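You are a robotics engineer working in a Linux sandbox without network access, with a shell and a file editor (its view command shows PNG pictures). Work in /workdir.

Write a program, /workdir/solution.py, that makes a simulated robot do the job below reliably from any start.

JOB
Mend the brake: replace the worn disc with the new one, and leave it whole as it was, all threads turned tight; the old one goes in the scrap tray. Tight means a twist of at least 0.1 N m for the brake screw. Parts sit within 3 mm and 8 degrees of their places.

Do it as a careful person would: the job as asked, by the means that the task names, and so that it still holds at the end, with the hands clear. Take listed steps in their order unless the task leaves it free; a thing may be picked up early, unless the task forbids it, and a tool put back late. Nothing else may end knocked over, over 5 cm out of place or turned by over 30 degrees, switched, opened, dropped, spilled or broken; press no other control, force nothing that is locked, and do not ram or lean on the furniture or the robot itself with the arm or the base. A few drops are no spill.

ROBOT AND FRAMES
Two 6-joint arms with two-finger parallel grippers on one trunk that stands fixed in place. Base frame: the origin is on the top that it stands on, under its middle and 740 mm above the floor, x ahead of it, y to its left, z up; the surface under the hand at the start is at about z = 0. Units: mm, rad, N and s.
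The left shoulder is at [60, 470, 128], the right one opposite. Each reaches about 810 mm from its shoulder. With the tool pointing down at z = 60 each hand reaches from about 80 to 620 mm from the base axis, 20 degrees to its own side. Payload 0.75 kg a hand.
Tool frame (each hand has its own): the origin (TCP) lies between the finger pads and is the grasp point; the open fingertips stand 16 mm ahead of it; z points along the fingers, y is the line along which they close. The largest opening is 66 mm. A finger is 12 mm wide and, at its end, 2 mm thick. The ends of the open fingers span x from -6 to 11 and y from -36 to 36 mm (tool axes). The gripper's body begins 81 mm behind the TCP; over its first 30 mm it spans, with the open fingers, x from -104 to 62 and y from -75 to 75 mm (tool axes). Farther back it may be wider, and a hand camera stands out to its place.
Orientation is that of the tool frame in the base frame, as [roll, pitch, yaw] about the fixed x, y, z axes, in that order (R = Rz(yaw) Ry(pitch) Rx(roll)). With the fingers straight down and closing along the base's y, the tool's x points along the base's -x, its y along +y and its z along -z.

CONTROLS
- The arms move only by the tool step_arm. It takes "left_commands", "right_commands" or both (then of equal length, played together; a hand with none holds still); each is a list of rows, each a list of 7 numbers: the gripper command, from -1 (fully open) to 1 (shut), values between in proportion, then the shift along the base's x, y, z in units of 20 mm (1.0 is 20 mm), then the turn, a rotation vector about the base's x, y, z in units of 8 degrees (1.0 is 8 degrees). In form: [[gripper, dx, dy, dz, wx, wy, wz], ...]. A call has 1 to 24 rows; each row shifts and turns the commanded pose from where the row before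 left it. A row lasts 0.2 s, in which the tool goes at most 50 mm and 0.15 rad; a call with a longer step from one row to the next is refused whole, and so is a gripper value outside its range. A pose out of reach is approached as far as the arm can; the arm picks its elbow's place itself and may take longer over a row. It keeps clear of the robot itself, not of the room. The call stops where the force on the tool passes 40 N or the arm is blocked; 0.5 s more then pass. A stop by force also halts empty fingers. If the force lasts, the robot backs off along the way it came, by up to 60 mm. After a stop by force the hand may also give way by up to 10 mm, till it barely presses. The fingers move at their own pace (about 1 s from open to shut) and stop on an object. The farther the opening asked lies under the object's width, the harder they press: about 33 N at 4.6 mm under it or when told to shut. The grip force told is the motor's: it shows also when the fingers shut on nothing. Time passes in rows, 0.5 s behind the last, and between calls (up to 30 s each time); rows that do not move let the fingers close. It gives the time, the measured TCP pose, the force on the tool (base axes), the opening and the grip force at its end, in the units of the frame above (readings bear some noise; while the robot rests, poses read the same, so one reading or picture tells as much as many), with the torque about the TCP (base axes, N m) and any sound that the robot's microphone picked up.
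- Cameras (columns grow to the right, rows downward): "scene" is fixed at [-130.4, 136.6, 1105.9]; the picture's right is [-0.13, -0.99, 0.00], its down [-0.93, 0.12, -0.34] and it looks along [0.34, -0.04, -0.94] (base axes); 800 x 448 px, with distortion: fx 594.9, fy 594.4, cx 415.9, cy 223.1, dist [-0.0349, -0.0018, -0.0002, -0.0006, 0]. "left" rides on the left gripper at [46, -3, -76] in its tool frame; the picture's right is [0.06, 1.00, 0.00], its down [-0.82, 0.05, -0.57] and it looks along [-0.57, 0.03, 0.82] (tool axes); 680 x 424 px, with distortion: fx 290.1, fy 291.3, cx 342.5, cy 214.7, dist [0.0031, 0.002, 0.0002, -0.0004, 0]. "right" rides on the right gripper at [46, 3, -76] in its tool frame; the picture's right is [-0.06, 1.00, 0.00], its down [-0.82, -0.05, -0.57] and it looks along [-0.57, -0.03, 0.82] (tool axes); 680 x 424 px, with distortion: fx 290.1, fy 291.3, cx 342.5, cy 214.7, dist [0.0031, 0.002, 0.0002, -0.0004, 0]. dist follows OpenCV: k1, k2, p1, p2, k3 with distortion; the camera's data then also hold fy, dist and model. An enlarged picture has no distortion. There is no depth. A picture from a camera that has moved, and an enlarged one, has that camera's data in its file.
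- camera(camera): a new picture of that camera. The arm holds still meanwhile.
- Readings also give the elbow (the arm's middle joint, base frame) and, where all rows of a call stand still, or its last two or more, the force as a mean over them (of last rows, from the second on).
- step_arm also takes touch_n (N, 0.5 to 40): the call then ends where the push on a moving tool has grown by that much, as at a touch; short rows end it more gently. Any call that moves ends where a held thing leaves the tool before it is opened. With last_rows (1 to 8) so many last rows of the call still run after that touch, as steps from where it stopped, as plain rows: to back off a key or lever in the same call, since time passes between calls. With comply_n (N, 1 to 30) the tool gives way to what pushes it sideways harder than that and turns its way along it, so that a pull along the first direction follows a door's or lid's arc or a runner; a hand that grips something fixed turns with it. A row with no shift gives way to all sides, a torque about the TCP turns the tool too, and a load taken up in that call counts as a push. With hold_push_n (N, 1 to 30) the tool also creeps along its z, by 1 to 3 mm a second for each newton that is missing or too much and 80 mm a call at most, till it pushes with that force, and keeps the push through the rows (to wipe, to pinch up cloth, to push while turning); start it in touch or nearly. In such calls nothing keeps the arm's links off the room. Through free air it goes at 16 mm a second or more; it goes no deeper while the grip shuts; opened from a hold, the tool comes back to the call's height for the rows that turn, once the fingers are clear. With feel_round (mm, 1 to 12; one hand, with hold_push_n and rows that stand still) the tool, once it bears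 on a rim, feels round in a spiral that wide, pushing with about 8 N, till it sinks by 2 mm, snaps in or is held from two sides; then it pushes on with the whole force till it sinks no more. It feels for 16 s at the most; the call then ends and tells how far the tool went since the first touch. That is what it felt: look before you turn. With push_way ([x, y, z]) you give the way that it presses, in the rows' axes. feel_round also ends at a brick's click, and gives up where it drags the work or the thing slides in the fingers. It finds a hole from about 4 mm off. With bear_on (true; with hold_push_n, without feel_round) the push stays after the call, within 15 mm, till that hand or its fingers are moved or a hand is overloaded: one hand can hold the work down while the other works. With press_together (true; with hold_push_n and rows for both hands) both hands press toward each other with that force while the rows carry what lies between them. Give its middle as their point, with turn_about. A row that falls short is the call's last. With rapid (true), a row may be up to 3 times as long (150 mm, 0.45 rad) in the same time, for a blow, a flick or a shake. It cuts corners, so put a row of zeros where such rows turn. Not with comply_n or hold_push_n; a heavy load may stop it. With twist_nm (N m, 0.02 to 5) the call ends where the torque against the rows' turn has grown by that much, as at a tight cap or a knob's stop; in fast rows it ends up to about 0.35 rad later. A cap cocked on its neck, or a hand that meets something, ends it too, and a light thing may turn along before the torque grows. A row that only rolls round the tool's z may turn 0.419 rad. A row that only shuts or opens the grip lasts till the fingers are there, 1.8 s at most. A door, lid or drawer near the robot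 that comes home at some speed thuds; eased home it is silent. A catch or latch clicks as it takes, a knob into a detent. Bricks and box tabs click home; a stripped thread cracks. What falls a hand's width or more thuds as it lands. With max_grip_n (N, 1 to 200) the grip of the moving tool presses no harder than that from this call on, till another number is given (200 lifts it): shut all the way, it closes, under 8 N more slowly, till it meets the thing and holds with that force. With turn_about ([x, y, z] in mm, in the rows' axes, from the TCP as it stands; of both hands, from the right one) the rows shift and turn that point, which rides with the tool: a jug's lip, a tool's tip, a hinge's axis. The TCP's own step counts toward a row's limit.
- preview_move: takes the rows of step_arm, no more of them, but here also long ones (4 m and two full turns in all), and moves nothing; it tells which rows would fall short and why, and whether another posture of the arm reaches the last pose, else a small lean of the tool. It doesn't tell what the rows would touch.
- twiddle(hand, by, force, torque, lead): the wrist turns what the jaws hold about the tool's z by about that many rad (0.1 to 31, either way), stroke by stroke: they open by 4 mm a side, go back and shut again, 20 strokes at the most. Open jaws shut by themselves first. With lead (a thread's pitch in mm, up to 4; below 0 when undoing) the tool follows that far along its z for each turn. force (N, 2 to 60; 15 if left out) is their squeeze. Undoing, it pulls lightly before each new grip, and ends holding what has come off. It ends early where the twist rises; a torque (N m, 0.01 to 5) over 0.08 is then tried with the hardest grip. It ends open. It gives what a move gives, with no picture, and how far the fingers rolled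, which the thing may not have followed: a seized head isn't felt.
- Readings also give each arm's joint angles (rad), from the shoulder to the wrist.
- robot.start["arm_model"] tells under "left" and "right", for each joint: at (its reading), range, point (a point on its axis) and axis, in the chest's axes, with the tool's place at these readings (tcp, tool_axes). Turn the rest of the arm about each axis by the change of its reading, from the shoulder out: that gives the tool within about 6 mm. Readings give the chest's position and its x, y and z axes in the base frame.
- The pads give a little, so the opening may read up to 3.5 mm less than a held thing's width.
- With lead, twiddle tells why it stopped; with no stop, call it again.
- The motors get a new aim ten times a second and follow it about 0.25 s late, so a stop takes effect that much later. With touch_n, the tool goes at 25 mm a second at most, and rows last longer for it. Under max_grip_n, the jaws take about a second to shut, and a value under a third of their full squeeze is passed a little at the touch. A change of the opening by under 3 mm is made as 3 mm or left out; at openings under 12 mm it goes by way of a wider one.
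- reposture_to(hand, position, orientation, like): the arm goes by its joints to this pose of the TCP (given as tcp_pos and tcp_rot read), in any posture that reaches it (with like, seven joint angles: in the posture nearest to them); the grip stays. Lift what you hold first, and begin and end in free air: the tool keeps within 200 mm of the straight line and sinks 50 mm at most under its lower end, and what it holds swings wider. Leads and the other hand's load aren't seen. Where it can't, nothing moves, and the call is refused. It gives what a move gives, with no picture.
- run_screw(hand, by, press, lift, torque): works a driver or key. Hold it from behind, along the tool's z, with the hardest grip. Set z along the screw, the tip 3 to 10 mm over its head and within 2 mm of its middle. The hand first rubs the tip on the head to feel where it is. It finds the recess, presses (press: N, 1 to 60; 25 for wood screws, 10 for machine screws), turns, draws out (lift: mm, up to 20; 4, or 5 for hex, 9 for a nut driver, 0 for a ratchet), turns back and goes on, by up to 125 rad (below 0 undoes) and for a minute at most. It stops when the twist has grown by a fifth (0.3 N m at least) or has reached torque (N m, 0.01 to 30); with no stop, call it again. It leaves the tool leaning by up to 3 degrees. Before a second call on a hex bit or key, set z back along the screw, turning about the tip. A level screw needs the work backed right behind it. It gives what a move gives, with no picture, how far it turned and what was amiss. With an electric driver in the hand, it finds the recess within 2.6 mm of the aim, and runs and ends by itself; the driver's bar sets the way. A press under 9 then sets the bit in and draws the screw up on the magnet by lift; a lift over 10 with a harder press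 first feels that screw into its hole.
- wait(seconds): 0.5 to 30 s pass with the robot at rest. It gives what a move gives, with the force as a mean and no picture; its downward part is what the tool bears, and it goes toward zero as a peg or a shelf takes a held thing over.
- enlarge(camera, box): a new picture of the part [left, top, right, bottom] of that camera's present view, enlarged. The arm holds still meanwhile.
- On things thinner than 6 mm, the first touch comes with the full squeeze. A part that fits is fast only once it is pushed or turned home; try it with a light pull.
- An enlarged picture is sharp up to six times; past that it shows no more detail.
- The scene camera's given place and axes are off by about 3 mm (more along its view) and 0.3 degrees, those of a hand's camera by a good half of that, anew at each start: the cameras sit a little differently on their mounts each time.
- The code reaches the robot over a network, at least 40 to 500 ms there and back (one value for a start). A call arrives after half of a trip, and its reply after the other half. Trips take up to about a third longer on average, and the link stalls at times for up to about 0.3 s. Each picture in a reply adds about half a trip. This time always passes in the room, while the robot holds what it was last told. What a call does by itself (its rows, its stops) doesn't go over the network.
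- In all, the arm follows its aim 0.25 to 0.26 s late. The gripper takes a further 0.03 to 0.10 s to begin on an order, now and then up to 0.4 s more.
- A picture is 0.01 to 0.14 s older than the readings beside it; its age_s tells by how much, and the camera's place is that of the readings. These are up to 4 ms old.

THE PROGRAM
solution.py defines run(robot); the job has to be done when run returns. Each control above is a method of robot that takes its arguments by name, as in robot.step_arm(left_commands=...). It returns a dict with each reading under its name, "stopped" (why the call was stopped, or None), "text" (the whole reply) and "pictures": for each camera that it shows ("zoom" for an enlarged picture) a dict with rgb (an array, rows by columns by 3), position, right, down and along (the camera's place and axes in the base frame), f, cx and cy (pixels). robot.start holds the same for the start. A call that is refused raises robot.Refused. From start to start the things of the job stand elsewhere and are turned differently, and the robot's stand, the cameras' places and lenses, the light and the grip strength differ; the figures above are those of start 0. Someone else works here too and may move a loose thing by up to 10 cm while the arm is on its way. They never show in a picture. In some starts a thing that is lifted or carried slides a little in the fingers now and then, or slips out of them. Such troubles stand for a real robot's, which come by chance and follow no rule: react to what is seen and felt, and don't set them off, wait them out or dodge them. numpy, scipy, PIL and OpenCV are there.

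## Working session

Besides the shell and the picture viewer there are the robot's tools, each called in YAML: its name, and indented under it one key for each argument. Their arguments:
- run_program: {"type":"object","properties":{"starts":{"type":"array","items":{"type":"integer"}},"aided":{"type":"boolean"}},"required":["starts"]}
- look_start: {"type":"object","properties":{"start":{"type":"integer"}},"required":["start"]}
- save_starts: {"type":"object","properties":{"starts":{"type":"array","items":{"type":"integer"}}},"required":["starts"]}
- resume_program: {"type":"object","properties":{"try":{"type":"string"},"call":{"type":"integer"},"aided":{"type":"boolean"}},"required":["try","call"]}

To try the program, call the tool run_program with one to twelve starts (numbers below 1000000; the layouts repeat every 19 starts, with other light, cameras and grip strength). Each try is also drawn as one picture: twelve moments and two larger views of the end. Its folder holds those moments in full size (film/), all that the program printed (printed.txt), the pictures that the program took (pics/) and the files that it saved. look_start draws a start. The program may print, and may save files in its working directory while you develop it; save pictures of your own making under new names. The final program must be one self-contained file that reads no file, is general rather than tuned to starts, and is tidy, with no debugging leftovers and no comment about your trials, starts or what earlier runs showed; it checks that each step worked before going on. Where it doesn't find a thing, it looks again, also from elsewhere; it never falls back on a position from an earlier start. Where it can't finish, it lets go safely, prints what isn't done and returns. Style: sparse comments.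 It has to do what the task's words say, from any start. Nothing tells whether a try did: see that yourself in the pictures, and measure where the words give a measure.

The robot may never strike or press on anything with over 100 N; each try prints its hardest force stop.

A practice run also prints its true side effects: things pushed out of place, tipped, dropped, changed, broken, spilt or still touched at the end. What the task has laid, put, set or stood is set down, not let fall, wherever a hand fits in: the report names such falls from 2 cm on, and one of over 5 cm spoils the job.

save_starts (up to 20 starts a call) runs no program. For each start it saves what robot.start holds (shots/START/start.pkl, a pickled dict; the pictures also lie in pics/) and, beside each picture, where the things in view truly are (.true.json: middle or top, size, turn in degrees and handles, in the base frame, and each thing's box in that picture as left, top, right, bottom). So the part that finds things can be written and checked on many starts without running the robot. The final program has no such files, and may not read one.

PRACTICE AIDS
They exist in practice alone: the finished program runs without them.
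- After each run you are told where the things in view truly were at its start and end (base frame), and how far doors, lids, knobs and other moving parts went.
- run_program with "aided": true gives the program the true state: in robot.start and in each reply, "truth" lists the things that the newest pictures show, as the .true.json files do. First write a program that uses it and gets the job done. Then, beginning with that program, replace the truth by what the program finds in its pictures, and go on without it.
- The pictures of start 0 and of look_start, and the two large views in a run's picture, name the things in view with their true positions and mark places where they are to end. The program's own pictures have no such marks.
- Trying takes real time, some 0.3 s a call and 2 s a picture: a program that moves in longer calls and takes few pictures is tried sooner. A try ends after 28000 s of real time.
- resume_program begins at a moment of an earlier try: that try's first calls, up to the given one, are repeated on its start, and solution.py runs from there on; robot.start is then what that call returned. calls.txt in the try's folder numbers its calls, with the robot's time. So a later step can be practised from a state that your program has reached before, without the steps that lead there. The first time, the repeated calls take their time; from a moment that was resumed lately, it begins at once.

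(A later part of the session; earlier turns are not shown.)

```bash
cd /workdir && ls dev runs && wc -l dev/*.py
```

```text
dev:
X9.npy
arm.py
dv.py
lay.py
models.py
mont.py
note.py
screw.py
t1.py
t2.py
t3.py
t4.py
t5.py
t6.py
t7.py
t8.py
t9.py
v_core.py
x1.py
x2.py
x3.py
x4.py
x5.py
x6.py
x7.py
x_lib.py

runs:
002_start1
003_start9
004_start9
005_start9
006_start3
006_start9
007_start9
008_start9
009_start9
010_start1
010_start2
010_start4
010_start6
010_start7
010_start9
012_start9
013_start9
014_start9
015_start9
016_start0
016_start4
017_start1
018_start1
019_start1
020_start1
021_start1
022_start1
023_start1
024_start18
  252 dev/arm.py
   52 dev/dv.py
   10 dev/lay.py
   28 dev/models.py
   13 dev/mont.py
   17 dev/note.py
   64 dev/screw.py
    9 dev/t1.py
   33 dev/t2.py
   10 dev/t3.py
   14 dev/t4.py
   30 dev/t5.py
   36 dev/t6.py
   17 dev/t7.py
   20 dev/t8.py
    8 dev/t9.py
  295 dev/v_core.py
   30 dev/x1.py
   36 dev/x2.py
   33 dev/x3.py
   26 dev/x4.py
   25 dev/x5.py
   51 dev/x6.py
   28 dev/x7.py
   46 dev/x_lib.py
 1183 total
```

```bash
cd /workdir && cat dev/v_core.py dev/arm.py
```

```text
import cv2
import numpy as np
from scipy.spatial import ConvexHull
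from scipy.spatial.transform import Rotation

# ---------------------------------------------------------------- geometry

UP = np.array([0.0, 0.0, 1.0])


def pose(p=(0, 0, 0), R=None):
    T = np.eye(4)
    T[:3, 3] = p
    if R is not None:
        T[:3, :3] = R
    return T


def rot(v):
    return Rotation.from_rotvec(v).as_matrix()


def rotvec(R):
    return Rotation.from_matrix(R[:3, :3]).as_rotvec()


def flat(x, y, z, yaw=0.0):
    return pose((x, y, z), rot((0, 0, yaw)))


def inv(T):
    return pose(-T[:3, :3].T @ T[:3, 3], T[:3, :3].T)


def apply(T, X):
    return np.asarray(X, float) @ T[:3, :3].T + T[:3, 3]


def unit(v):
    return v / (np.linalg.norm(v, axis=-1, keepdims=True) + 1e-12)


def wrap(a, period=2 * np.pi):
    return (a + period / 2) % period - period / 2


def heading(T):
    return np.arctan2(T[1, 0], T[0, 0])


def lean(T):
    return np.degrees(np.arccos(min(1.0, abs(T[2, 2]))))


# ---------------------------------------------------------------- shapes


def circle(r, z, x=0.0, y=0.0, n=48):
    a = np.arange(n) * 2 * np.pi / n
    return np.c_[x + r * np.cos(a), y + r * np.sin(a), np.full(n, z)]


def oblong(a, b, z):
    return np.array([[a, b, z], [-a, b, z], [-a, -b, z], [a, -b, z]], float)


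class Solid:
    """A convex piece: it gives an outline and hides what lies behind it."""

    def __init__(self, name, points, weight=1.0):
        hull = ConvexHull(np.vstack(points))
        self.name, self.weight = name, weight
        self.points = hull.points[hull.vertices]
        self.planes = np.unique(hull.equations.round(5), axis=0)

    def outline(self, eye_T):
        P = apply(eye_T, self.points)
        if P[:, 2].min() < 3:
            return None
        flat_points = (P[:, :2] / P[:, 2:] * 1000).astype(np.float32)
        order = cv2.convexHull(flat_points, returnPoints=False).ravel()
        return self.points[np.r_[order, order[0]]]

    def hides(self, eye, X, grow):
        a = self.planes[:, :3] @ eye + self.planes[:, 3] - grow
        b = (X - eye) @ self.planes[:, :3].T
        t = -a / np.where(np.abs(b) < 1e-9, 1e-9, b)
        enter = np.where(b < 0, t, 0).max(1)
        leave = np.where(b >= 0, t, 9).min(1)
        return (enter < leave) & (enter < 1 - (2 * max(grow, 0) + 0.3) / np.linalg.norm(X - eye, axis=1))


class Rim:
    """An edge drawn on a body, closed unless told otherwise."""

    def __init__(self, name, points, weight=1.0, closed=True):
        self.name, self.weight = name, weight
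        self.points = np.vstack([points, points[:1]]) if closed else np.array(points, float)

    def outline(self, eye_T):
        return self.points if apply(eye_T, self.points)[:, 2].min() > 3 else None


def drum(name, r, z0, z1, x=0.0, bevel=0.0, weight=1.0, n=48):
    return Solid(name, [circle(r - c, z, x, n=n) for c, z in
                        ((0, z0), (0, z1 - bevel), (bevel, z1))], weight)


def slab(name, a, b, z0, z1, bevel=0.0, weight=1.0):
    return Solid(name, [oblong(a - c, b - c, z) for c, z in
                        ((bevel, z0), (0, z0 + bevel), (0, z1 - bevel), (bevel, z1))], weight)


def lozenge(z, less=0.0):
    return np.vstack([circle(25 - less, z, n=64), circle(10 - less, z, 34), circle(10 - less, z, -34)])


# ---------------------------------------------------------------- pictures


class View:
    """A picture with its lens; T is the camera's pose as the robot gives it."""

    def __init__(self, pic):
        self.rgb = np.ascontiguousarray(pic["rgb"][..., :3]).astype(np.uint8)
        self.h, self.w = self.rgb.shape[:2]
        self.f = np.array([pic["f"], pic.get("fy", pic["f"])], float)
        self.c = np.array([pic["cx"], pic["cy"]], float)
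        self.dist = np.array(pic.get("dist", np.zeros(5)), float)
        axes = np.c_[pic["right"], pic["down"], pic["along"]]
        self.T = pose(pic["position"], Rotation.from_matrix(axes).as_matrix())
        self.tone = cv2.GaussianBlur(np.sqrt(self.rgb.astype(np.float32) * 255 + 800), (0, 0), 0.7)
        self.blind = np.zeros((self.h, self.w), np.uint8)

    def project(self, P):
        P = np.atleast_2d(P)
        x, y = (P[:, :2] / np.maximum(P[:, 2:], 1e-3)).T
        k1, k2, p1, p2, k3 = self.dist
        r = np.minimum(x * x + y * y, 3.0)
        s = 1 + r * (k1 + r * (k2 + r * k3))
        return np.c_[x * s + 2 * p1 * x * y + p2 * (r + 2 * x * x),
                     y * s + p1 * (r + 2 * y * y) + 2 * p2 * x * y] * self.f + self.c

    def rays(self, uv):
        uv = np.atleast_2d(uv).astype(float)
        P = np.c_[(uv - self.c) / self.f, np.ones(len(uv))]
        for _ in range(5):
            P[:, :2] += (uv - self.project(P)) / self.f
        return P

    def on_level(self, uv, z, T=None):
        T = self.T if T is None else T
        d = self.rays(uv) @ T[:3, :3].T
        return T[:3, 3] + d * ((z - T[2, 3]) / np.minimum(d[:, 2], -1e-3))[:, None]

    def inside(self, uv, margin=0):
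        ok = np.all((uv >= margin) & (uv <= np.array([self.w, self.h]) - 1 - margin), axis=1)
        at = uv[ok].round().astype(int)
        ok[ok] = self.blind[at[:, 1], at[:, 0]] == 0
        return ok

    def sample(self, image, uv):
        maps = uv.astype(np.float32).reshape(len(uv), -1, 2)
        out = cv2.remap(image, maps, None, cv2.INTER_LINEAR, borderMode=cv2.BORDER_REPLICATE)
        return out.reshape(uv.shape[:-1] + image.shape[2:])


def edge_points(view, T, body, others=(), gap=6.0):
    """Visible points on the edges of a body at pose T in the camera's frame."""
    X, D, owner = [], [], []
    for i, piece in enumerate(body):
        loop = piece.outline(T) if piece.weight else None
        if loop is None:
            continue
        P = apply(T, loop)
        step = np.linalg.norm(np.diff(P[:, :2] / P[:, 2:], axis=0), axis=1) * view.f[0]
        run = np.r_[0, np.cumsum(step)]
        n = int(np.clip(run[-1] / gap, 12, 260))
        at = (np.arange(n) + 0.5) * run[-1] / n
        k = np.searchsorted(run, at) - 1
        d = loop[k + 1] - loop[k]
        X.append(loop[k] + d * ((at - run[k]) / step[k])[:, None])
        D.append(unit(d))
        owner.append(np.full(n, i))
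    if not X:
        return np.zeros((0, 3)), np.zeros((0, 2)), np.zeros((0, 2)), np.zeros(0, int)
    X, D, owner = np.vstack(X), np.vstack(D), np.concatenate(owner)
    uv = view.project(apply(T, X))
    keep = view.inside(uv, 4)
    for To, pieces, grow in [(T, body, -0.15)] + [(To, b, 0.6) for To, b in others]:
        eye, Xo = inv(To)[:3, 3], apply(inv(To) @ T, X)
        for i, piece in enumerate(pieces):
            if isinstance(piece, Solid) and keep.any():
                test = keep & ((owner != i) | (pieces is not body))
                keep[test] = ~piece.hides(eye, Xo[test], grow)
    X, D, owner, uv = X[keep], D[keep], owner[keep], uv[keep]
    t = unit(view.project(apply(T, X + 0.05 * D)) - uv)
    return X, uv, np.c_[t[:, 1], -t[:, 0]], owner


def edge_profiles(view, uv, normal, reach):
    """Edge strength at half-pixel steps along each normal."""
    s = np.arange(-2 * reach - 2, 2 * reach + 3) * 0.5
    along = np.c_[-normal[:, 1], normal[:, 0]]
    line = uv[:, None] + s[None, :, None] * normal[:, None]
    tone = sum(view.sample(view.tone, line + k * along[:, None]) for k in (-1.5, 0, 1.5)) / 3
    change = tone[:, 2:] - tone[:, :-2]
    grey = change.mean(2, keepdims=True)
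    return s[1:-1], np.sqrt((grey ** 2).sum(2) + 3 * ((change - grey) ** 2).sum(2))


def nearest_edges(view, uv, normal, reach):
    s, g = edge_profiles(view, uv, normal, int(np.ceil(reach)))
    mid = g[:, 1:-1]
    peak = (mid >= g[:, :-2]) & (mid > g[:, 2:])
    merit = peak * mid / (mid + 12) * np.exp(-0.5 * (s[1:-1] / (0.7 * reach)) ** 2)
    k, rows = merit.argmax(1) + 1, np.arange(len(uv))
    a, b, c = g[rows, k - 1], g[rows, k], g[rows, k + 1]
    offset = s[k] + 0.25 * (a - c) / np.minimum(a - 2 * b + c, -1e-6)
    return offset, np.where(merit.max(1) > 0, b, 0.0)


def fit_pose(views, body, T0, spread, reaches=(6, 4, 3, 2, 2), prior=None, pivot=(0, 0, 0)):
    """Refine a body's pose on its edges.

    views: (view, camera pose, other bodies) in one frame, which is also that of T0.
    spread: how far (mm, degrees; the body's axes) the pose may lie from the prior.
    Gives the pose, the share of edge points that match, and their count.
    """
    T, prior = T0.copy(), T0 if prior is None else prior
    pivot = np.array(pivot, float)
    hold = 1 / np.r_[spread[:3], np.radians(spread[3:])] ** 2
    share, count = 0.0, 0
    for reach in reaches:
        rows = []
        for view, C, others in views:
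            Tc = inv(C) @ T
            X, uv, normal, owner = edge_points(view, Tc, body, [(inv(C) @ To, b) for To, b in others])
            if len(X):
                offset, strength = nearest_edges(view, uv, normal, reach)
                trust = np.array([p.weight for p in body])[owner] * np.clip((strength - 1.5) / 6, 0, 1)
                rows.append((view, C, X, uv + offset[:, None] * normal, normal, trust, owner))
        if not rows:
            return T, 0.0, 0
        for _ in range(4):
            J, r = [], []
            for view, C, X, found, normal, _, _ in rows:
                Tc = inv(C) @ T
                P = apply(Tc, X)
                r.append(((found - view.project(P)) * normal).sum(1))
                nf = normal * view.f / P[:, 2:]
                g = np.c_[nf, -(nf * P[:, :2]).sum(1) / P[:, 2]] @ Tc[:3, :3]
                J.append(np.c_[g, np.cross(X - pivot, g)])
            J, r, trust = np.vstack(J), np.concatenate(r), np.concatenate([x[5] for x in rows])
            w = trust / (1 + (r / max(0.5, reach / 4)) ** 2) ** 2 * 0.5
            E = inv(T) @ prior
            back = np.r_[apply(E, pivot) - pivot, rotvec(E)]
            d = np.linalg.solve(J.T @ (J * w[:, None]) + np.diag(hold), J.T @ (w * r) + hold * back)
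            R = rot(d[3:])
            T = T @ pose(d[:3] + pivot - R @ pivot, R)
        good = (np.abs(r) < 1.0) & (trust > 0.05)
        share, count = good.mean(), int(good.sum())
        fit_pose.last = rows, r, J, w  # DEV
    return T, share, count


def silhouette(view, T, body):
    mask = np.zeros((view.h, view.w), np.uint8)
    for piece in body:
        loop = piece.outline(T) if isinstance(piece, Solid) else None
        if loop is not None:
            uv = np.clip(view.project(apply(T, loop)), -4000, 4000)
            cv2.fillConvexPoly(mask, (uv * 16).round().astype(np.int32), 1, shift=4)
    return mask


def colour_mask(view, kind):
    r, g, b = cv2.GaussianBlur(view.rgb, (0, 0), 0.8).astype(np.float32).transpose(2, 0, 1) + 4
    if kind == "green":
        mask = (g > 1.35 * r) & (g > 1.12 * b) & (g > 20)
    elif kind == "red":
        mask = (r > 2.1 * g) & (r > 2.1 * b) & (r > 35)
    else:
        mask = (r > 1.45 * g) & (r > 2.1 * b) & (g > 1.15 * b) & (r > 35)
    return mask.astype(np.uint8) * (view.blind == 0)


def level_moments(view, C, mask, z):
    v, u = np.nonzero(mask)
    step = max(1, len(u) // 6000)
    X = view.on_level(np.c_[u, v][::step], z, C)
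    w = np.linalg.norm(X - C[:3, 3], axis=1) ** 3
    mean = np.average(X[:, :2], 0, w)
    cov = np.cov((X[:, :2] - mean).T, aweights=w)
    return mean, 0.5 * np.arctan2(2 * cov[0, 1], cov[0, 0] - cov[1, 1])


# ---------------------------------------------------------------- arms

JOINTS = [0, 1, 3, 4, 5, 6]
FRICTION_BAND = np.array([6, 13, 5, 4, 3, 6]) * 1e-3
SWING = (-1.08, 1.32)  # beyond this the shoulder meets the trunk
OPEN = 66.0


def hand_pose(tip, yaw):
    """The tool pointing down with its fingertips at tip and its camera toward yaw."""
    return flat(*tip, yaw) @ pose((0, 0, 16), np.diag([1.0, -1.0, -1.0]))


def leaning(point, toward, tilt, inset):
    """A hand that leans toward an azimuth about its closing line, with the camera on the high side
    (tilt > 0) or the low one. The fingers' lowest corner is level with point, inset past it."""
    way = np.array([np.cos(toward), np.sin(toward), 0])
    R = rot(abs(tilt) * np.cross(UP, way)) @ hand_pose((0, 0, 0), toward + np.pi * (tilt >= 0))[:3, :3]
    return pose(point + inset * way - R @ (-1.8 if tilt >= 0 else 8.55, 0, 16), R)


def raised(T, by):
    return pose(by * UP) @ T


def backed(T, by):
    return T @ pose(-by * UP)


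def rolled(T, by):
    return T @ flat(0, 0, 0, by)


def tip_of(T):
    return apply(T, (0, 0, 16))


def finger_points(width, heights):
    """Points on the fingers' skin at some distances from their tips."""
    s = np.array(heights, float)[:, None]
    u, v = np.array([[0, .25, .5, .75, 1, 1, 1, .75, .5, .25, 0, 0], [0, 0, 0, 0, 0, .5, 1, 1, 1, 1, 1, .5]])
    x = (-1.8 - 0.33 * s) * (1 - u) + (8.55 + 0.2 * s) * u
    one = np.stack([x, width / 2 + np.minimum(1.65 + 0.45 * s, 32) * v, 16 - s + 0 * u], -1).reshape(-1, 3)
    return np.vstack([one, one * (1, -1, 1)])


BODY_POINTS = np.array([(x, y, z) for x in np.linspace(-104, 62, 9) for y in np.linspace(-75, 75, 9) for z in (-81, -111)])


def finger_edges(width):
    line = np.array([[-10.4, 2.5, -9], [-1.8, 0, 16], [8.55, 0, 16], [8.55, 1.65, 16], [13.5, 12.6, -9]])
    return [Rim("finger", (line + (0, width / 2, 0)) * (1, side, 1), closed=False) for side in (1, -1)]


def finger_bulk(width):
    corners = np.array([[-1.9, -0.2, 16.2], [8.7, -0.2, 16.2], [8.7, 1.9, 16.2], [-1.9, 1.9, 16.2],
                        [-20, 3, -45], [21, 3, -45], [21, 30, -45], [-20, 30, -45]])
    root = np.array([[x, y, z] for x in (-20, 22) for y in (3, 32) for z in (-36, -52)])
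    return [Solid("finger", [(c + (0, width / 2, 0)) * (1, side, 1)]) for side in (1, -1) for c in (corners, root)]


class Arm:
    """One arm. Poses given to it are true ones; offset holds what its readings miss."""

    def __init__(self, robot, side):
        self.robot, self.side = robot, side
        model = robot.start["arm_model"][side]
        chest = pose(robot.start["chest position"], Rotation.from_matrix(np.transpose(robot.start["chest axes"])).as_matrix())
        self.zero = np.array(model["at"])[JOINTS]
        self.limits = np.array(model["range"])[JOINTS]
        self.points = apply(chest, np.array(model["point"])[JOINTS])
        self.axes = unit(np.array(model["axis"])[JOINTS]) @ chest[:3, :3].T
        self.home = chest @ pose(model["tcp"], Rotation.from_matrix(np.transpose(model["tool_axes"])).as_matrix())
        self.spin = np.sign(self.axes[5] @ self.home[:3, 2])
        self.offset = np.zeros(6)
        self.bias = np.zeros(6)
        self.opening = OPEN
        self.take(robot.start)
        self.aim = self.read
        self.mount = inv(self.read) @ View(robot.start["pictures"][side]).T

    def forward(self, q, jacobian=False):
        T, points, axes = np.eye(4), [], []
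        for p, a, R in zip(self.points, self.axes, rot(self.axes * (q - self.zero)[:, None])):
            points.append(apply(T, p))
            axes.append(T[:3, :3] @ a)
            T = T @ pose(p - R @ p, R)
        T = T @ self.home
        if jacobian:
            return T, np.vstack([np.cross(axes, T[:3, 3] - np.array(points)).T, np.transpose(axes)])
        return T

    def solve(self, T, q):
        q = np.array(q, float)
        for _ in range(40):
            now, J = self.forward(q, True)
            e = np.r_[T[:3, 3] - now[:3, 3], rotvec(T[:3, :3] @ now[:3, :3].T)]
            if np.abs(e).max() < 1e-5:
                break
            step = np.linalg.lstsq(J, e, rcond=None)[0]
            q += step * min(1.0, 0.4 / np.abs(step).max())
        return q

    def take(self, reply):
        self.reply, s = reply, self.side
        self.read = pose(reply[s + "_tcp_pos"], Rotation.from_euler("xyz", reply[s + "_tcp_rot"]).as_matrix())
        self.q = self.solve(self.read, np.array(reply[s + "_joint angles"])[JOINTS])
        self.width = reply[s + "_grip_width"]
        self.force = np.array(reply.get(s + "_mean force", reply[s + "_ft_force"]))
        self.twist = np.array(reply[s + "_torque"]) @ self.read[:3, 2]
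        self.stopped = reply["stopped"]

    @property
    def true(self):
        return self.forward(self.q + self.offset)

    @property
    def tip(self):
        return tip_of(self.true)

    def correct(self, T):
        self.offset = self.solve(T, self.q + self.offset) - self.q

    def joints_for(self, T):
        return self.solve(T, self.q + self.offset) - self.offset

    def reach(self, T):
        """Joint readings for a pose, or None where it is too near the arm's limits."""
        wrist = apply(T, (0, 0, -200)) - self.points[1]
        swing = self.axes[0, 2] * np.arctan2(wrist[1], wrist[0])
        if not (SWING[0] < swing - self.offset[0] < SWING[1] and np.linalg.norm(wrist) < 588):
            return None
        q = np.array([swing, 0.1, 1.3, 0, 1.7, 0])
        q[5] = self.spin * heading(inv(self.forward(q)) @ T)
        q = self.solve(T, q)
        if np.abs(self.forward(q) - T).max() > 0.01:
            return None
        q -= self.offset
        q[5] = wrap(q[5])
        free = np.all((q > self.limits[:, 0] + 0.08) & (q < self.limits[:, 1] - 0.08))
        return q if free and abs(q[3]) < 1.6 and q[4] > 0.4 else None

    def play(self, aims, **options):
        """Send one row for each aim (a commanded pose, or a pair of it and an opening)."""
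        for first in range(0, len(aims), 24):
            rows = []
            for aim in aims[first:first + 24]:
                if isinstance(aim, tuple):
                    aim, self.opening = aim
                turn = np.degrees(rotvec(aim[:3, :3] @ self.aim[:3, :3].T)) / 8
                row = [1 - 2 * self.opening / OPEN, *(aim[:3, 3] - self.aim[:3, 3]) / 20, *turn]
                rows.append([round(float(x), 6) for x in row])
                self.aim = aim
            self.take(self.robot.step_arm(**{self.side + "_commands": rows}, **options))
            note(self)  # DEV
            if self.stopped:
                self.aim = self.read
                return False
            if "out of reach" in self.reply["text"]:
                self.aim = self.forward(self.q + self.bias)
                return False
        return True

    def line(self, start, end, pace=35.0, turn=0.13):
        shift, v = end[:3, 3] - start[:3, 3], rotvec(end[:3, :3] @ start[:3, :3].T)
        n = int(max(1, np.ceil(np.linalg.norm(shift) / pace), np.ceil(np.linalg.norm(v) / turn)))
        return [pose(start[:3, 3] + shift * k / n, rot(v * k / n) @ start[:3, :3]) for k in range(1, n + 1)]

    def move(self, T, pace=35.0, **options):
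        q = self.joints_for(T)
        lead = FRICTION_BAND * np.clip((q - self.q) / 0.01, -1, 1) * 0.8
        aims = self.line(self.aim, self.forward(q + self.bias + lead), pace)
        before = self.q
        if not self.play(aims, **options):
            return False
        if not options:
            self.bias += np.clip(q - self.q, -0.03, 0.03) * 0.7 * (np.abs(q - before) > 0.03)
        return True

    def grip(self, opening, **options):
        self.play([(self.aim, opening)], **options)
        return self.width

    def miss(self, T):
        """How far the fingertips (mm) and the tool's axes (degrees) are from a pose."""
        return tip_of(T) - self.tip, np.degrees(rotvec(T[:3, :3] @ self.true[:3, :3].T))

    def settle(self, T, across=0.6, along=1.0, angle=0.8, tries=14):
        """Bring the hand to a pose in free air, leading each joint across its friction band."""
        goal = self.joints_for(T)
        for n in range(tries):
            d, a = self.miss(T)
            slack = 1 + max(0, n - tries / 2) / tries * 2
            if np.hypot(*d[:2]) < across * slack and abs(d[2]) < along * slack and np.abs(a).max() < angle * slack:
                note(self, n, d, a)  # DEV
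                return True
            J = self.forward(self.q + self.offset, True)[1]
            J[:3] += np.cross(J[3:].T, 16 * self.true[:3, 2]).T
            scale = 1 / np.r_[across, across, along, np.radians([angle] * 3)]
            J, e = J * scale[:, None], np.r_[d, np.radians(a)] * scale
            best = None
            for code in range(1, 64):
                used = [j for j in range(6) if code >> j & 1]
                step = np.linalg.lstsq(J[:, used], e, rcond=None)[0]
                cost = np.sum((J[:, used] @ step - e) ** 2) + np.sum((J[:, used] * 0.0015) ** 2)
                if best is None or cost < best[0]:
                    best = cost, used, step
            step = np.zeros(6)
            step[best[1]] = best[2]
            wanted, way = self.q + step, np.sign(step)
            push = self.forward(wanted + self.bias + way * FRICTION_BAND)
            before = self.q
            if not self.play(self.line(self.aim, push)):
                return False
            short = np.clip(wanted - self.q, -0.012, 0.012)
            stuck = (way != 0) & (np.abs(self.q - before) < 0.001)
            self.bias += np.where(way != 0, 0.5 * short + stuck * way * 0.001, 0.3 * short)
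        note(self, "unsettled", *self.miss(T))  # DEV
        return False

    def picture(self, around=None, margin=1.15):
        """A picture from the hand's camera, enlarged on some points if they are given."""
        if around is None:
            reply = self.robot.camera(camera=self.side)
            view = View(reply["pictures"][self.side])
        else:
            whole = View(self.robot.start["pictures"][self.side])
            uv = whole.project(apply(inv(self.true @ self.mount), around))
            reply = self.robot.enlarge(camera=self.side, box=frame(whole, uv, margin))
            view = View(reply["pictures"]["zoom"])
        view.blind = cv2.dilate(silhouette(view, inv(self.mount), finger_bulk(self.width)), np.ones((7, 7)))
        return view

    def calibrate(self, view=None):
        """Find where the camera really sits from the outline of the open fingers."""
        view = view or self.picture(oblong(10, 42, 10))
        view.blind[:] = 0
        T, share, _ = fit_pose([(view, self.mount, [])], finger_edges(self.width), np.eye(4),
                               (4, 4, 4, 0.01, 0.01, 0.01), (24, 16, 10, 6, 4, 3, 2))
        if share > 0.7:
            self.mount = inv(T) @ self.mount
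        return share > 0.7


def frame(view, uv, margin, most=6.0):
    size = np.array([view.w, view.h])
    uv = np.clip(uv, 0, size)
    box = size * np.clip(((uv.max(0) - uv.min(0)) / size).max() * margin, 1 / most, 1.0)
    corner = np.clip((uv.max(0) + uv.min(0) - box) / 2, 0, size - box)
    return [int(x) for x in np.r_[corner, corner + box]]
```

```bash
cd /workdir && cat dev/models.py dev/screw.py dev/note.py dev/x6.py dev/x7.py dev/t8.py
```

```text
# ---------------------------------------------------------------- the brake

PITCH = 34.0  # from the shaft to each screw
FLANGE_TOP, HEAD_TOP, THREAD = 99.0, 103.0, 4.0
MOTOR = [slab("base", 60, 50, 2, 12, 0.6), slab("body", 30, 30, 12, 66, 2, 0), slab("top", 45, 31, 66, 76, 0.6)]
HOUSING = [Solid("flange", [lozenge(92), lozenge(98.5), lozenge(99, .5)]), drum("boss", 19, 99, 112, bevel=1), Rim("hole", circle(5.5, 112))]
WHOLE = MOTOR + [drum("disc", 23, 76, 84), Solid("plate", [lozenge(84), lozenge(92)])] + HOUSING + [drum("h", 5.3, 99, 103, x, 1, 0.0) for x in (34, -34)]


def block(T, top, a=0.0, b=0.0, r=0.0, x=0.0):
    """A rounded box that stands on the table, for keeping clear of things."""
    return (*apply(T, (x, 0, 0))[:2], heading(T), a, b, r, top)


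def lozenge_blocks(T, top):
    return [block(T, top, r=25 - 15 * abs(k), x=PITCH * k) for k in np.linspace(-1, 1, 9)]


def gaps(points, blocks):
    """Distance of points (..., 3) from the nearest block."""
    x, y, yaw, a, b, r, top = np.array(blocks).T
    dx, dy = points[..., :1] - x, points[..., 1:2] - y
    u, v = np.abs(dx * np.cos(yaw) + dy * np.sin(yaw)) - a, np.abs(dy * np.cos(yaw) - dx * np.sin(yaw)) - b
    side = np.hypot(np.maximum(u, 0), np.maximum(v, 0)) + np.minimum(np.maximum(u, v), 0) - r
    over = points[..., 2:] - top
    return (np.hypot(np.maximum(side, 0), np.maximum(over, 0)) + np.minimum(np.maximum(side, over), 0)).min(-1)


# ---------------------------------------------------------------- screws

LOOSE_GRIP = 14.6
LOST_TURN = np.radians(15)  # the fingers' play, lost in each stroke
ROLLS = np.radians(np.arange(-150, 151, 3.0))


class Stance:
    """A hand over a screw that turns it by rolling the wrist alone."""

    def __init__(self, arm, motor, end, toward, tilt):
        self.arm, self.tilt = arm, tilt
        self.axis = apply(motor, (end * PITCH, 0, 0))
        self.boss = [block(motor, 112, r=19)]
        R = leaning(np.zeros(3), toward, tilt, 0)[:3, :3]
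        self.base = pose(self.axis + 1.2 * UP - R @ (0.6, 0, 14.8), R)
        self.q = arm.reach(raised(self.base, FLANGE_TOP))

    def stroke(self, rise):
        """The widest stroke for a head that stands this high: height of the tips, first and last roll."""
        turns = self.base[:3, :3] @ rot(ROLLS[:, None] * UP)

        def swept(points):
            return points @ turns.transpose(0, 2, 1) + self.base[:3, 3]

        skin = swept(finger_points(LOOSE_GRIP, range(0, 19, 2)))
        lowest = skin[..., 2].min(1)
        edge = swept(np.array([(0.6, 5.3, 16), (0.6, -5.3, 16)]))[..., 2].max(1)
        in_range = np.abs(self.q[5] + self.arm.spin * ROLLS) < 2.98
        best = (0.0, FLANGE_TOP, 0.0, 0.0)
        for z in FLANGE_TOP + np.arange(0.6, rise + 2.5, 0.3):
            ok = (in_range & (lowest + z > FLANGE_TOP) & (edge + z < HEAD_TOP + rise - 1.7 - 0.2 * rise)
                  & (gaps(skin + z * UP, self.boss).min(1) > 1.0))
            ends = np.flatnonzero(np.diff(np.r_[0, ok, 0])).reshape(-1, 2)
            for first, last in ROLLS[ends - (0, 1)]:
                if last - first > best[0]:
                    best = (last - first, z, first, last)
        span, z, first, last = best
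        spare = max(0.0, span - 2.5) / 2
        return z, first + spare, last - spare

    def at(self, z, roll):
        return rolled(raised(self.base, z), roll)


def best_stance(arms, motor, end):
    best = (0.0, None)
    for arm in arms:
        for toward in np.radians(np.arange(0, 360, 8)):
            for tilt in np.radians(np.arange(0, 34, 1.0)):
                stance = Stance(arm, motor, end, toward, tilt)
                if stance.q is not None:
                    break
            else:
                continue
            if arm.reach(backed(stance.at(FLANGE_TOP, 0), 50)) is None:
                continue
            spans = [last - first for _, first, last in map(stance.stroke, (0, 2))]
            score = 1 / sum(1 / max(s - LOST_TURN, 0.01) for s in spans) * (1 - tilt)
            if score > best[0]:
                best = score, stance
    return best[1]


import pickle, json  # DEV
np.set_printoptions(precision=2, suppress=True, linewidth=170)  # DEV
VERBOSE = [0]; LOG = []
def note(arm, *a):
    if not a:
        LOG.append(dict(side=arm.side, t=arm.reply["clock"], aim=arm.solve(arm.aim, arm.q), q=arm.q, F=arm.force, tw=arm.twist, text=arm.reply["text"], w=arm.width, tip=arm.tip))
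        extra = [l for l in arm.reply["text"].split("\n") if not l.startswith(("left_", "right_", "clock", "chest", "left joints allow", "right joints allow"))]
        if extra or arm.stopped:
            print("   !!", arm.reply["clock"], arm.stopped, [l for l in extra if arm.stopped is None or arm.stopped not in l])
    elif VERBOSE[0] or a[0] == "unsettled":
        print("   settle", *a, "bias", arm.bias * 1000)
def show(arm, tag=""):
    print(tag, "t", arm.reply["clock"], "tip", arm.tip, "lean %.1f" % lean(arm.true), "F", arm.force, "tw %.2f" % arm.twist, "w", arm.width, arm.reply[arm.side + "_grasp_force"])
def truth(o, name):
    return [t for t in o["truth"] if t["name"] == name and "centre" in t]

def look(arm, M, first=False, model=None):
    model = model or WHOLE
    if first:
        v = arm.picture()
        C = arm.true @ arm.mount; T = M.copy()
        m = colour_mask(v, "green") * cv2.dilate(silhouette(v, inv(C) @ T, HOUSING), np.ones((71, 71)))
        cs, _ = cv2.findContours(m, cv2.RETR_EXTERNAL, cv2.CHAIN_APPROX_NONE); m[:] = 0; cv2.fillPoly(m, [max(cs, key=len)], 1)
        m0, y0 = level_moments(v, C, m, 100)
        for i in range(3):
            m1, y1 = level_moments(v, C, silhouette(v, inv(C) @ T, HOUSING) * (v.blind == 0), 100)
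            T = flat(T[0, 3] + m0[0] - m1[0], T[1, 3] + m0[1] - m1[1], 0, heading(T) + wrap(y0 - y1, np.pi))
        T, s, c = fit_pose([(v, C, [])], HOUSING, T, (10, 10, 10, 3, 3, 5), (10, 6, 4, 3), pivot=(0, 0, 100))
        T, s, c = fit_pose([(v, C, [])], WHOLE, T, (10, 10, 10, 4, 4, 5), (12, 10, 8, 6, 4, 3, 2), pivot=(0, 0, 100))
        arm.correct(M @ inv(T) @ arm.true); print("first %.2f" % s, c, np.degrees(arm.offset))
    v = arm.picture(apply(M, np.vstack([oblong(60, 50, 12), oblong(45, 31, 100)])), 1.05)
    C = arm.true @ arm.mount
    T, s, c = fit_pose([(v, C, [])], model, M, (5, 5, 5, 2, 2, 3), (14, 10, 8, 6, 4, 3, 2, 2), pivot=(0, 0, 100))
    new = M @ inv(T) @ arm.true
    print("look %.2f" % s, c, "change", *arm.miss(new), end=" ")
    arm.correct(new); print(np.degrees(arm.offset))

def sweep(a, T, level=150):
    up = raised(a.true, max(0, level - a.tip[2])); over = raised(T, max(0, level - tip_of(T)[2]))
    q0, q1 = a.joints_for(up), a.reach(over)
    aims = a.line(a.aim, a.forward(q0 + a.bias))
    for k in np.linspace(0, 1, 7)[1:]:
        P = a.forward(q0 + (q1 - q0) * k + a.offset); P = raised(P, max(0, level - tip_of(P)[2]))
        aims += a.line(aims[-1], a.forward(a.solve(P, q0 + (q1 - q0) * k) - a.offset + a.bias))
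    a.play(aims); a.move(T)

def start(robot):
    A = {s: Arm(robot, s) for s in ("left", "right")}
    for s, sg in (("left", 1), ("right", -1)):
        a = A[s]; a.calibrate(View(robot.start["pictures"][s]))
        a.move(hand_pose([a.tip[0], a.tip[1], 310], np.pi)); a.move(hand_pose([280, sg * 450, 310], np.pi))
    t = truth(robot.start, "joint motor")[0]
    return A, flat(t["centre"][0], t["centre"][1], 0, np.radians(t["yaw"]))

def save(name, A, *more):
    pickle.dump(({s: {k: v for k, v in a.__dict__.items() if k not in ("robot", "reply")} for s, a in A.items()}, more), open(name + ".pkl", "wb"))
    print("saved", name, "at", A["left"].robot._n - 1)

def load(robot, path, n):
    state, more = pickle.load(open("/workdir/runs/" + path + ".pkl", "rb"))
    now, robot.start = robot.start, pickle.load(open("/workdir/shots/%d/start.pkl" % n, "rb"))
    A = {}
    for s in state:
        a = A[s] = Arm.__new__(Arm); a.__dict__.update(state[s]); a.robot = robot
        if s + "_tcp_pos" in now: a.take(now)
    return A, more
def run(robot):
    VERBOSE[0] = 1
    A, M = start(robot); a = A["right"]
    f = open("log.txt", "w")
    st = best_stance([a], M, 1)
    sweep(a, backed(st.at(105, 0), 75)); look(a, M, True)
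    st = best_stance([a], M, 1); print(np.degrees([st.tilt, heading(st.base)]), st.stroke(0))
    a.grip(LOOSE_GRIP)
    a.move(st.at(118, 0)); a.move(st.at(109, 0)); a.settle(st.at(107, 0), 0.8, 2); look(a, M)
    a.move(st.at(102.5, 0)); a.settle(st.at(102, 0), 0.6, 0.8)
    save("over", A, M, st.base)
    near = apply(M, oblong(15, 15, 100) + [34, 0, 0])
    for k in range(8):
        a.play([raised(a.aim, -1.0)]); print("down", a.miss(st.at(99, 0))[0], a.force, file=f)
    look(a, M); print("at contact", a.miss(st.at(99, 0))[0], file=f); a.picture(near)
    a.play([raised(a.aim, 3.0)])
    def report(tag):
        r = robot.camera(camera="right")
        s = min(truth(r, "brake screw"), key=lambda t: t["centre"][1])
        print(tag, a.reply["clock"], a.miss(st.at(99, 0))[0], s["yaw"], s["foot_top_z"], "w", a.width, "tw %.2f" % a.twist, a.force, a.stopped, file=f, flush=True)
    N = a.aim; report("start")
    for half in (15, 15, 21, 21, 27, 27, 33, 33):
        h = np.radians(half)
        for sign in (-1, 1):
            a.play([(rolled(N, -sign * h * k), LOOSE_GRIP) for k in (0.5, 1)] + [(rolled(N, -sign * h), 0)] + [(rolled(N, sign * h * k), 0) for k in (-0.5, 0, 0.5, 1)])
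            report("%d %d" % (half, sign))
            if half > 15 and sign > 0: a.picture(near)
            a.play([(rolled(N, sign * h), LOOSE_GRIP), (rolled(N, sign * h / 2), LOOSE_GRIP), (N, LOOSE_GRIP)])
import sys,time; sys.path.insert(0,'/workdir/dev')
from dv import *
import types
V=types.ModuleType('V'); exec(''.join(open(f'/workdir/dev/{n}.py').read() for n in ('v_core','arm','note','models','screw')),V.__dict__)
def things(s):
    d={}
    for f in glob.glob(f'/workdir/shots/{s}/pics/000_*.true.json'):
        for t in json.load(open(f))['things']:
            if 'centre' in t: d[t['name']]=t
    return d
if __name__=='__main__':
  for s in map(int,sys.argv[1:]):
    class R: start=pickle.load(open(f'/workdir/shots/{s}/start.pkl','rb'))
    A=[V.Arm(R,x) for x in ('left','right')]
    t=things(s)['joint motor']; M=V.flat(*t['centre'][:2],0,np.radians(t['yaw']))
    t0=time.time(); out=''
    for end in (1,-1):
        st=V.best_stance(A,M,end)
        out+=f" | {st.arm.side[0]} {st.axis[:2].round()} tilt {np.degrees(st.tilt):.0f} to {np.degrees(V.wrap(V.heading(st.base)+np.pi)):.0f} "+' '.join("%.1f[%.0f,%.0f]"%(z-99,np.degrees(a),np.degrees(b)) for z,a,b in map(st.stroke,(0,1,2.4)))
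    print(s,out,'%.0fs'%(time.time()-t0))
```

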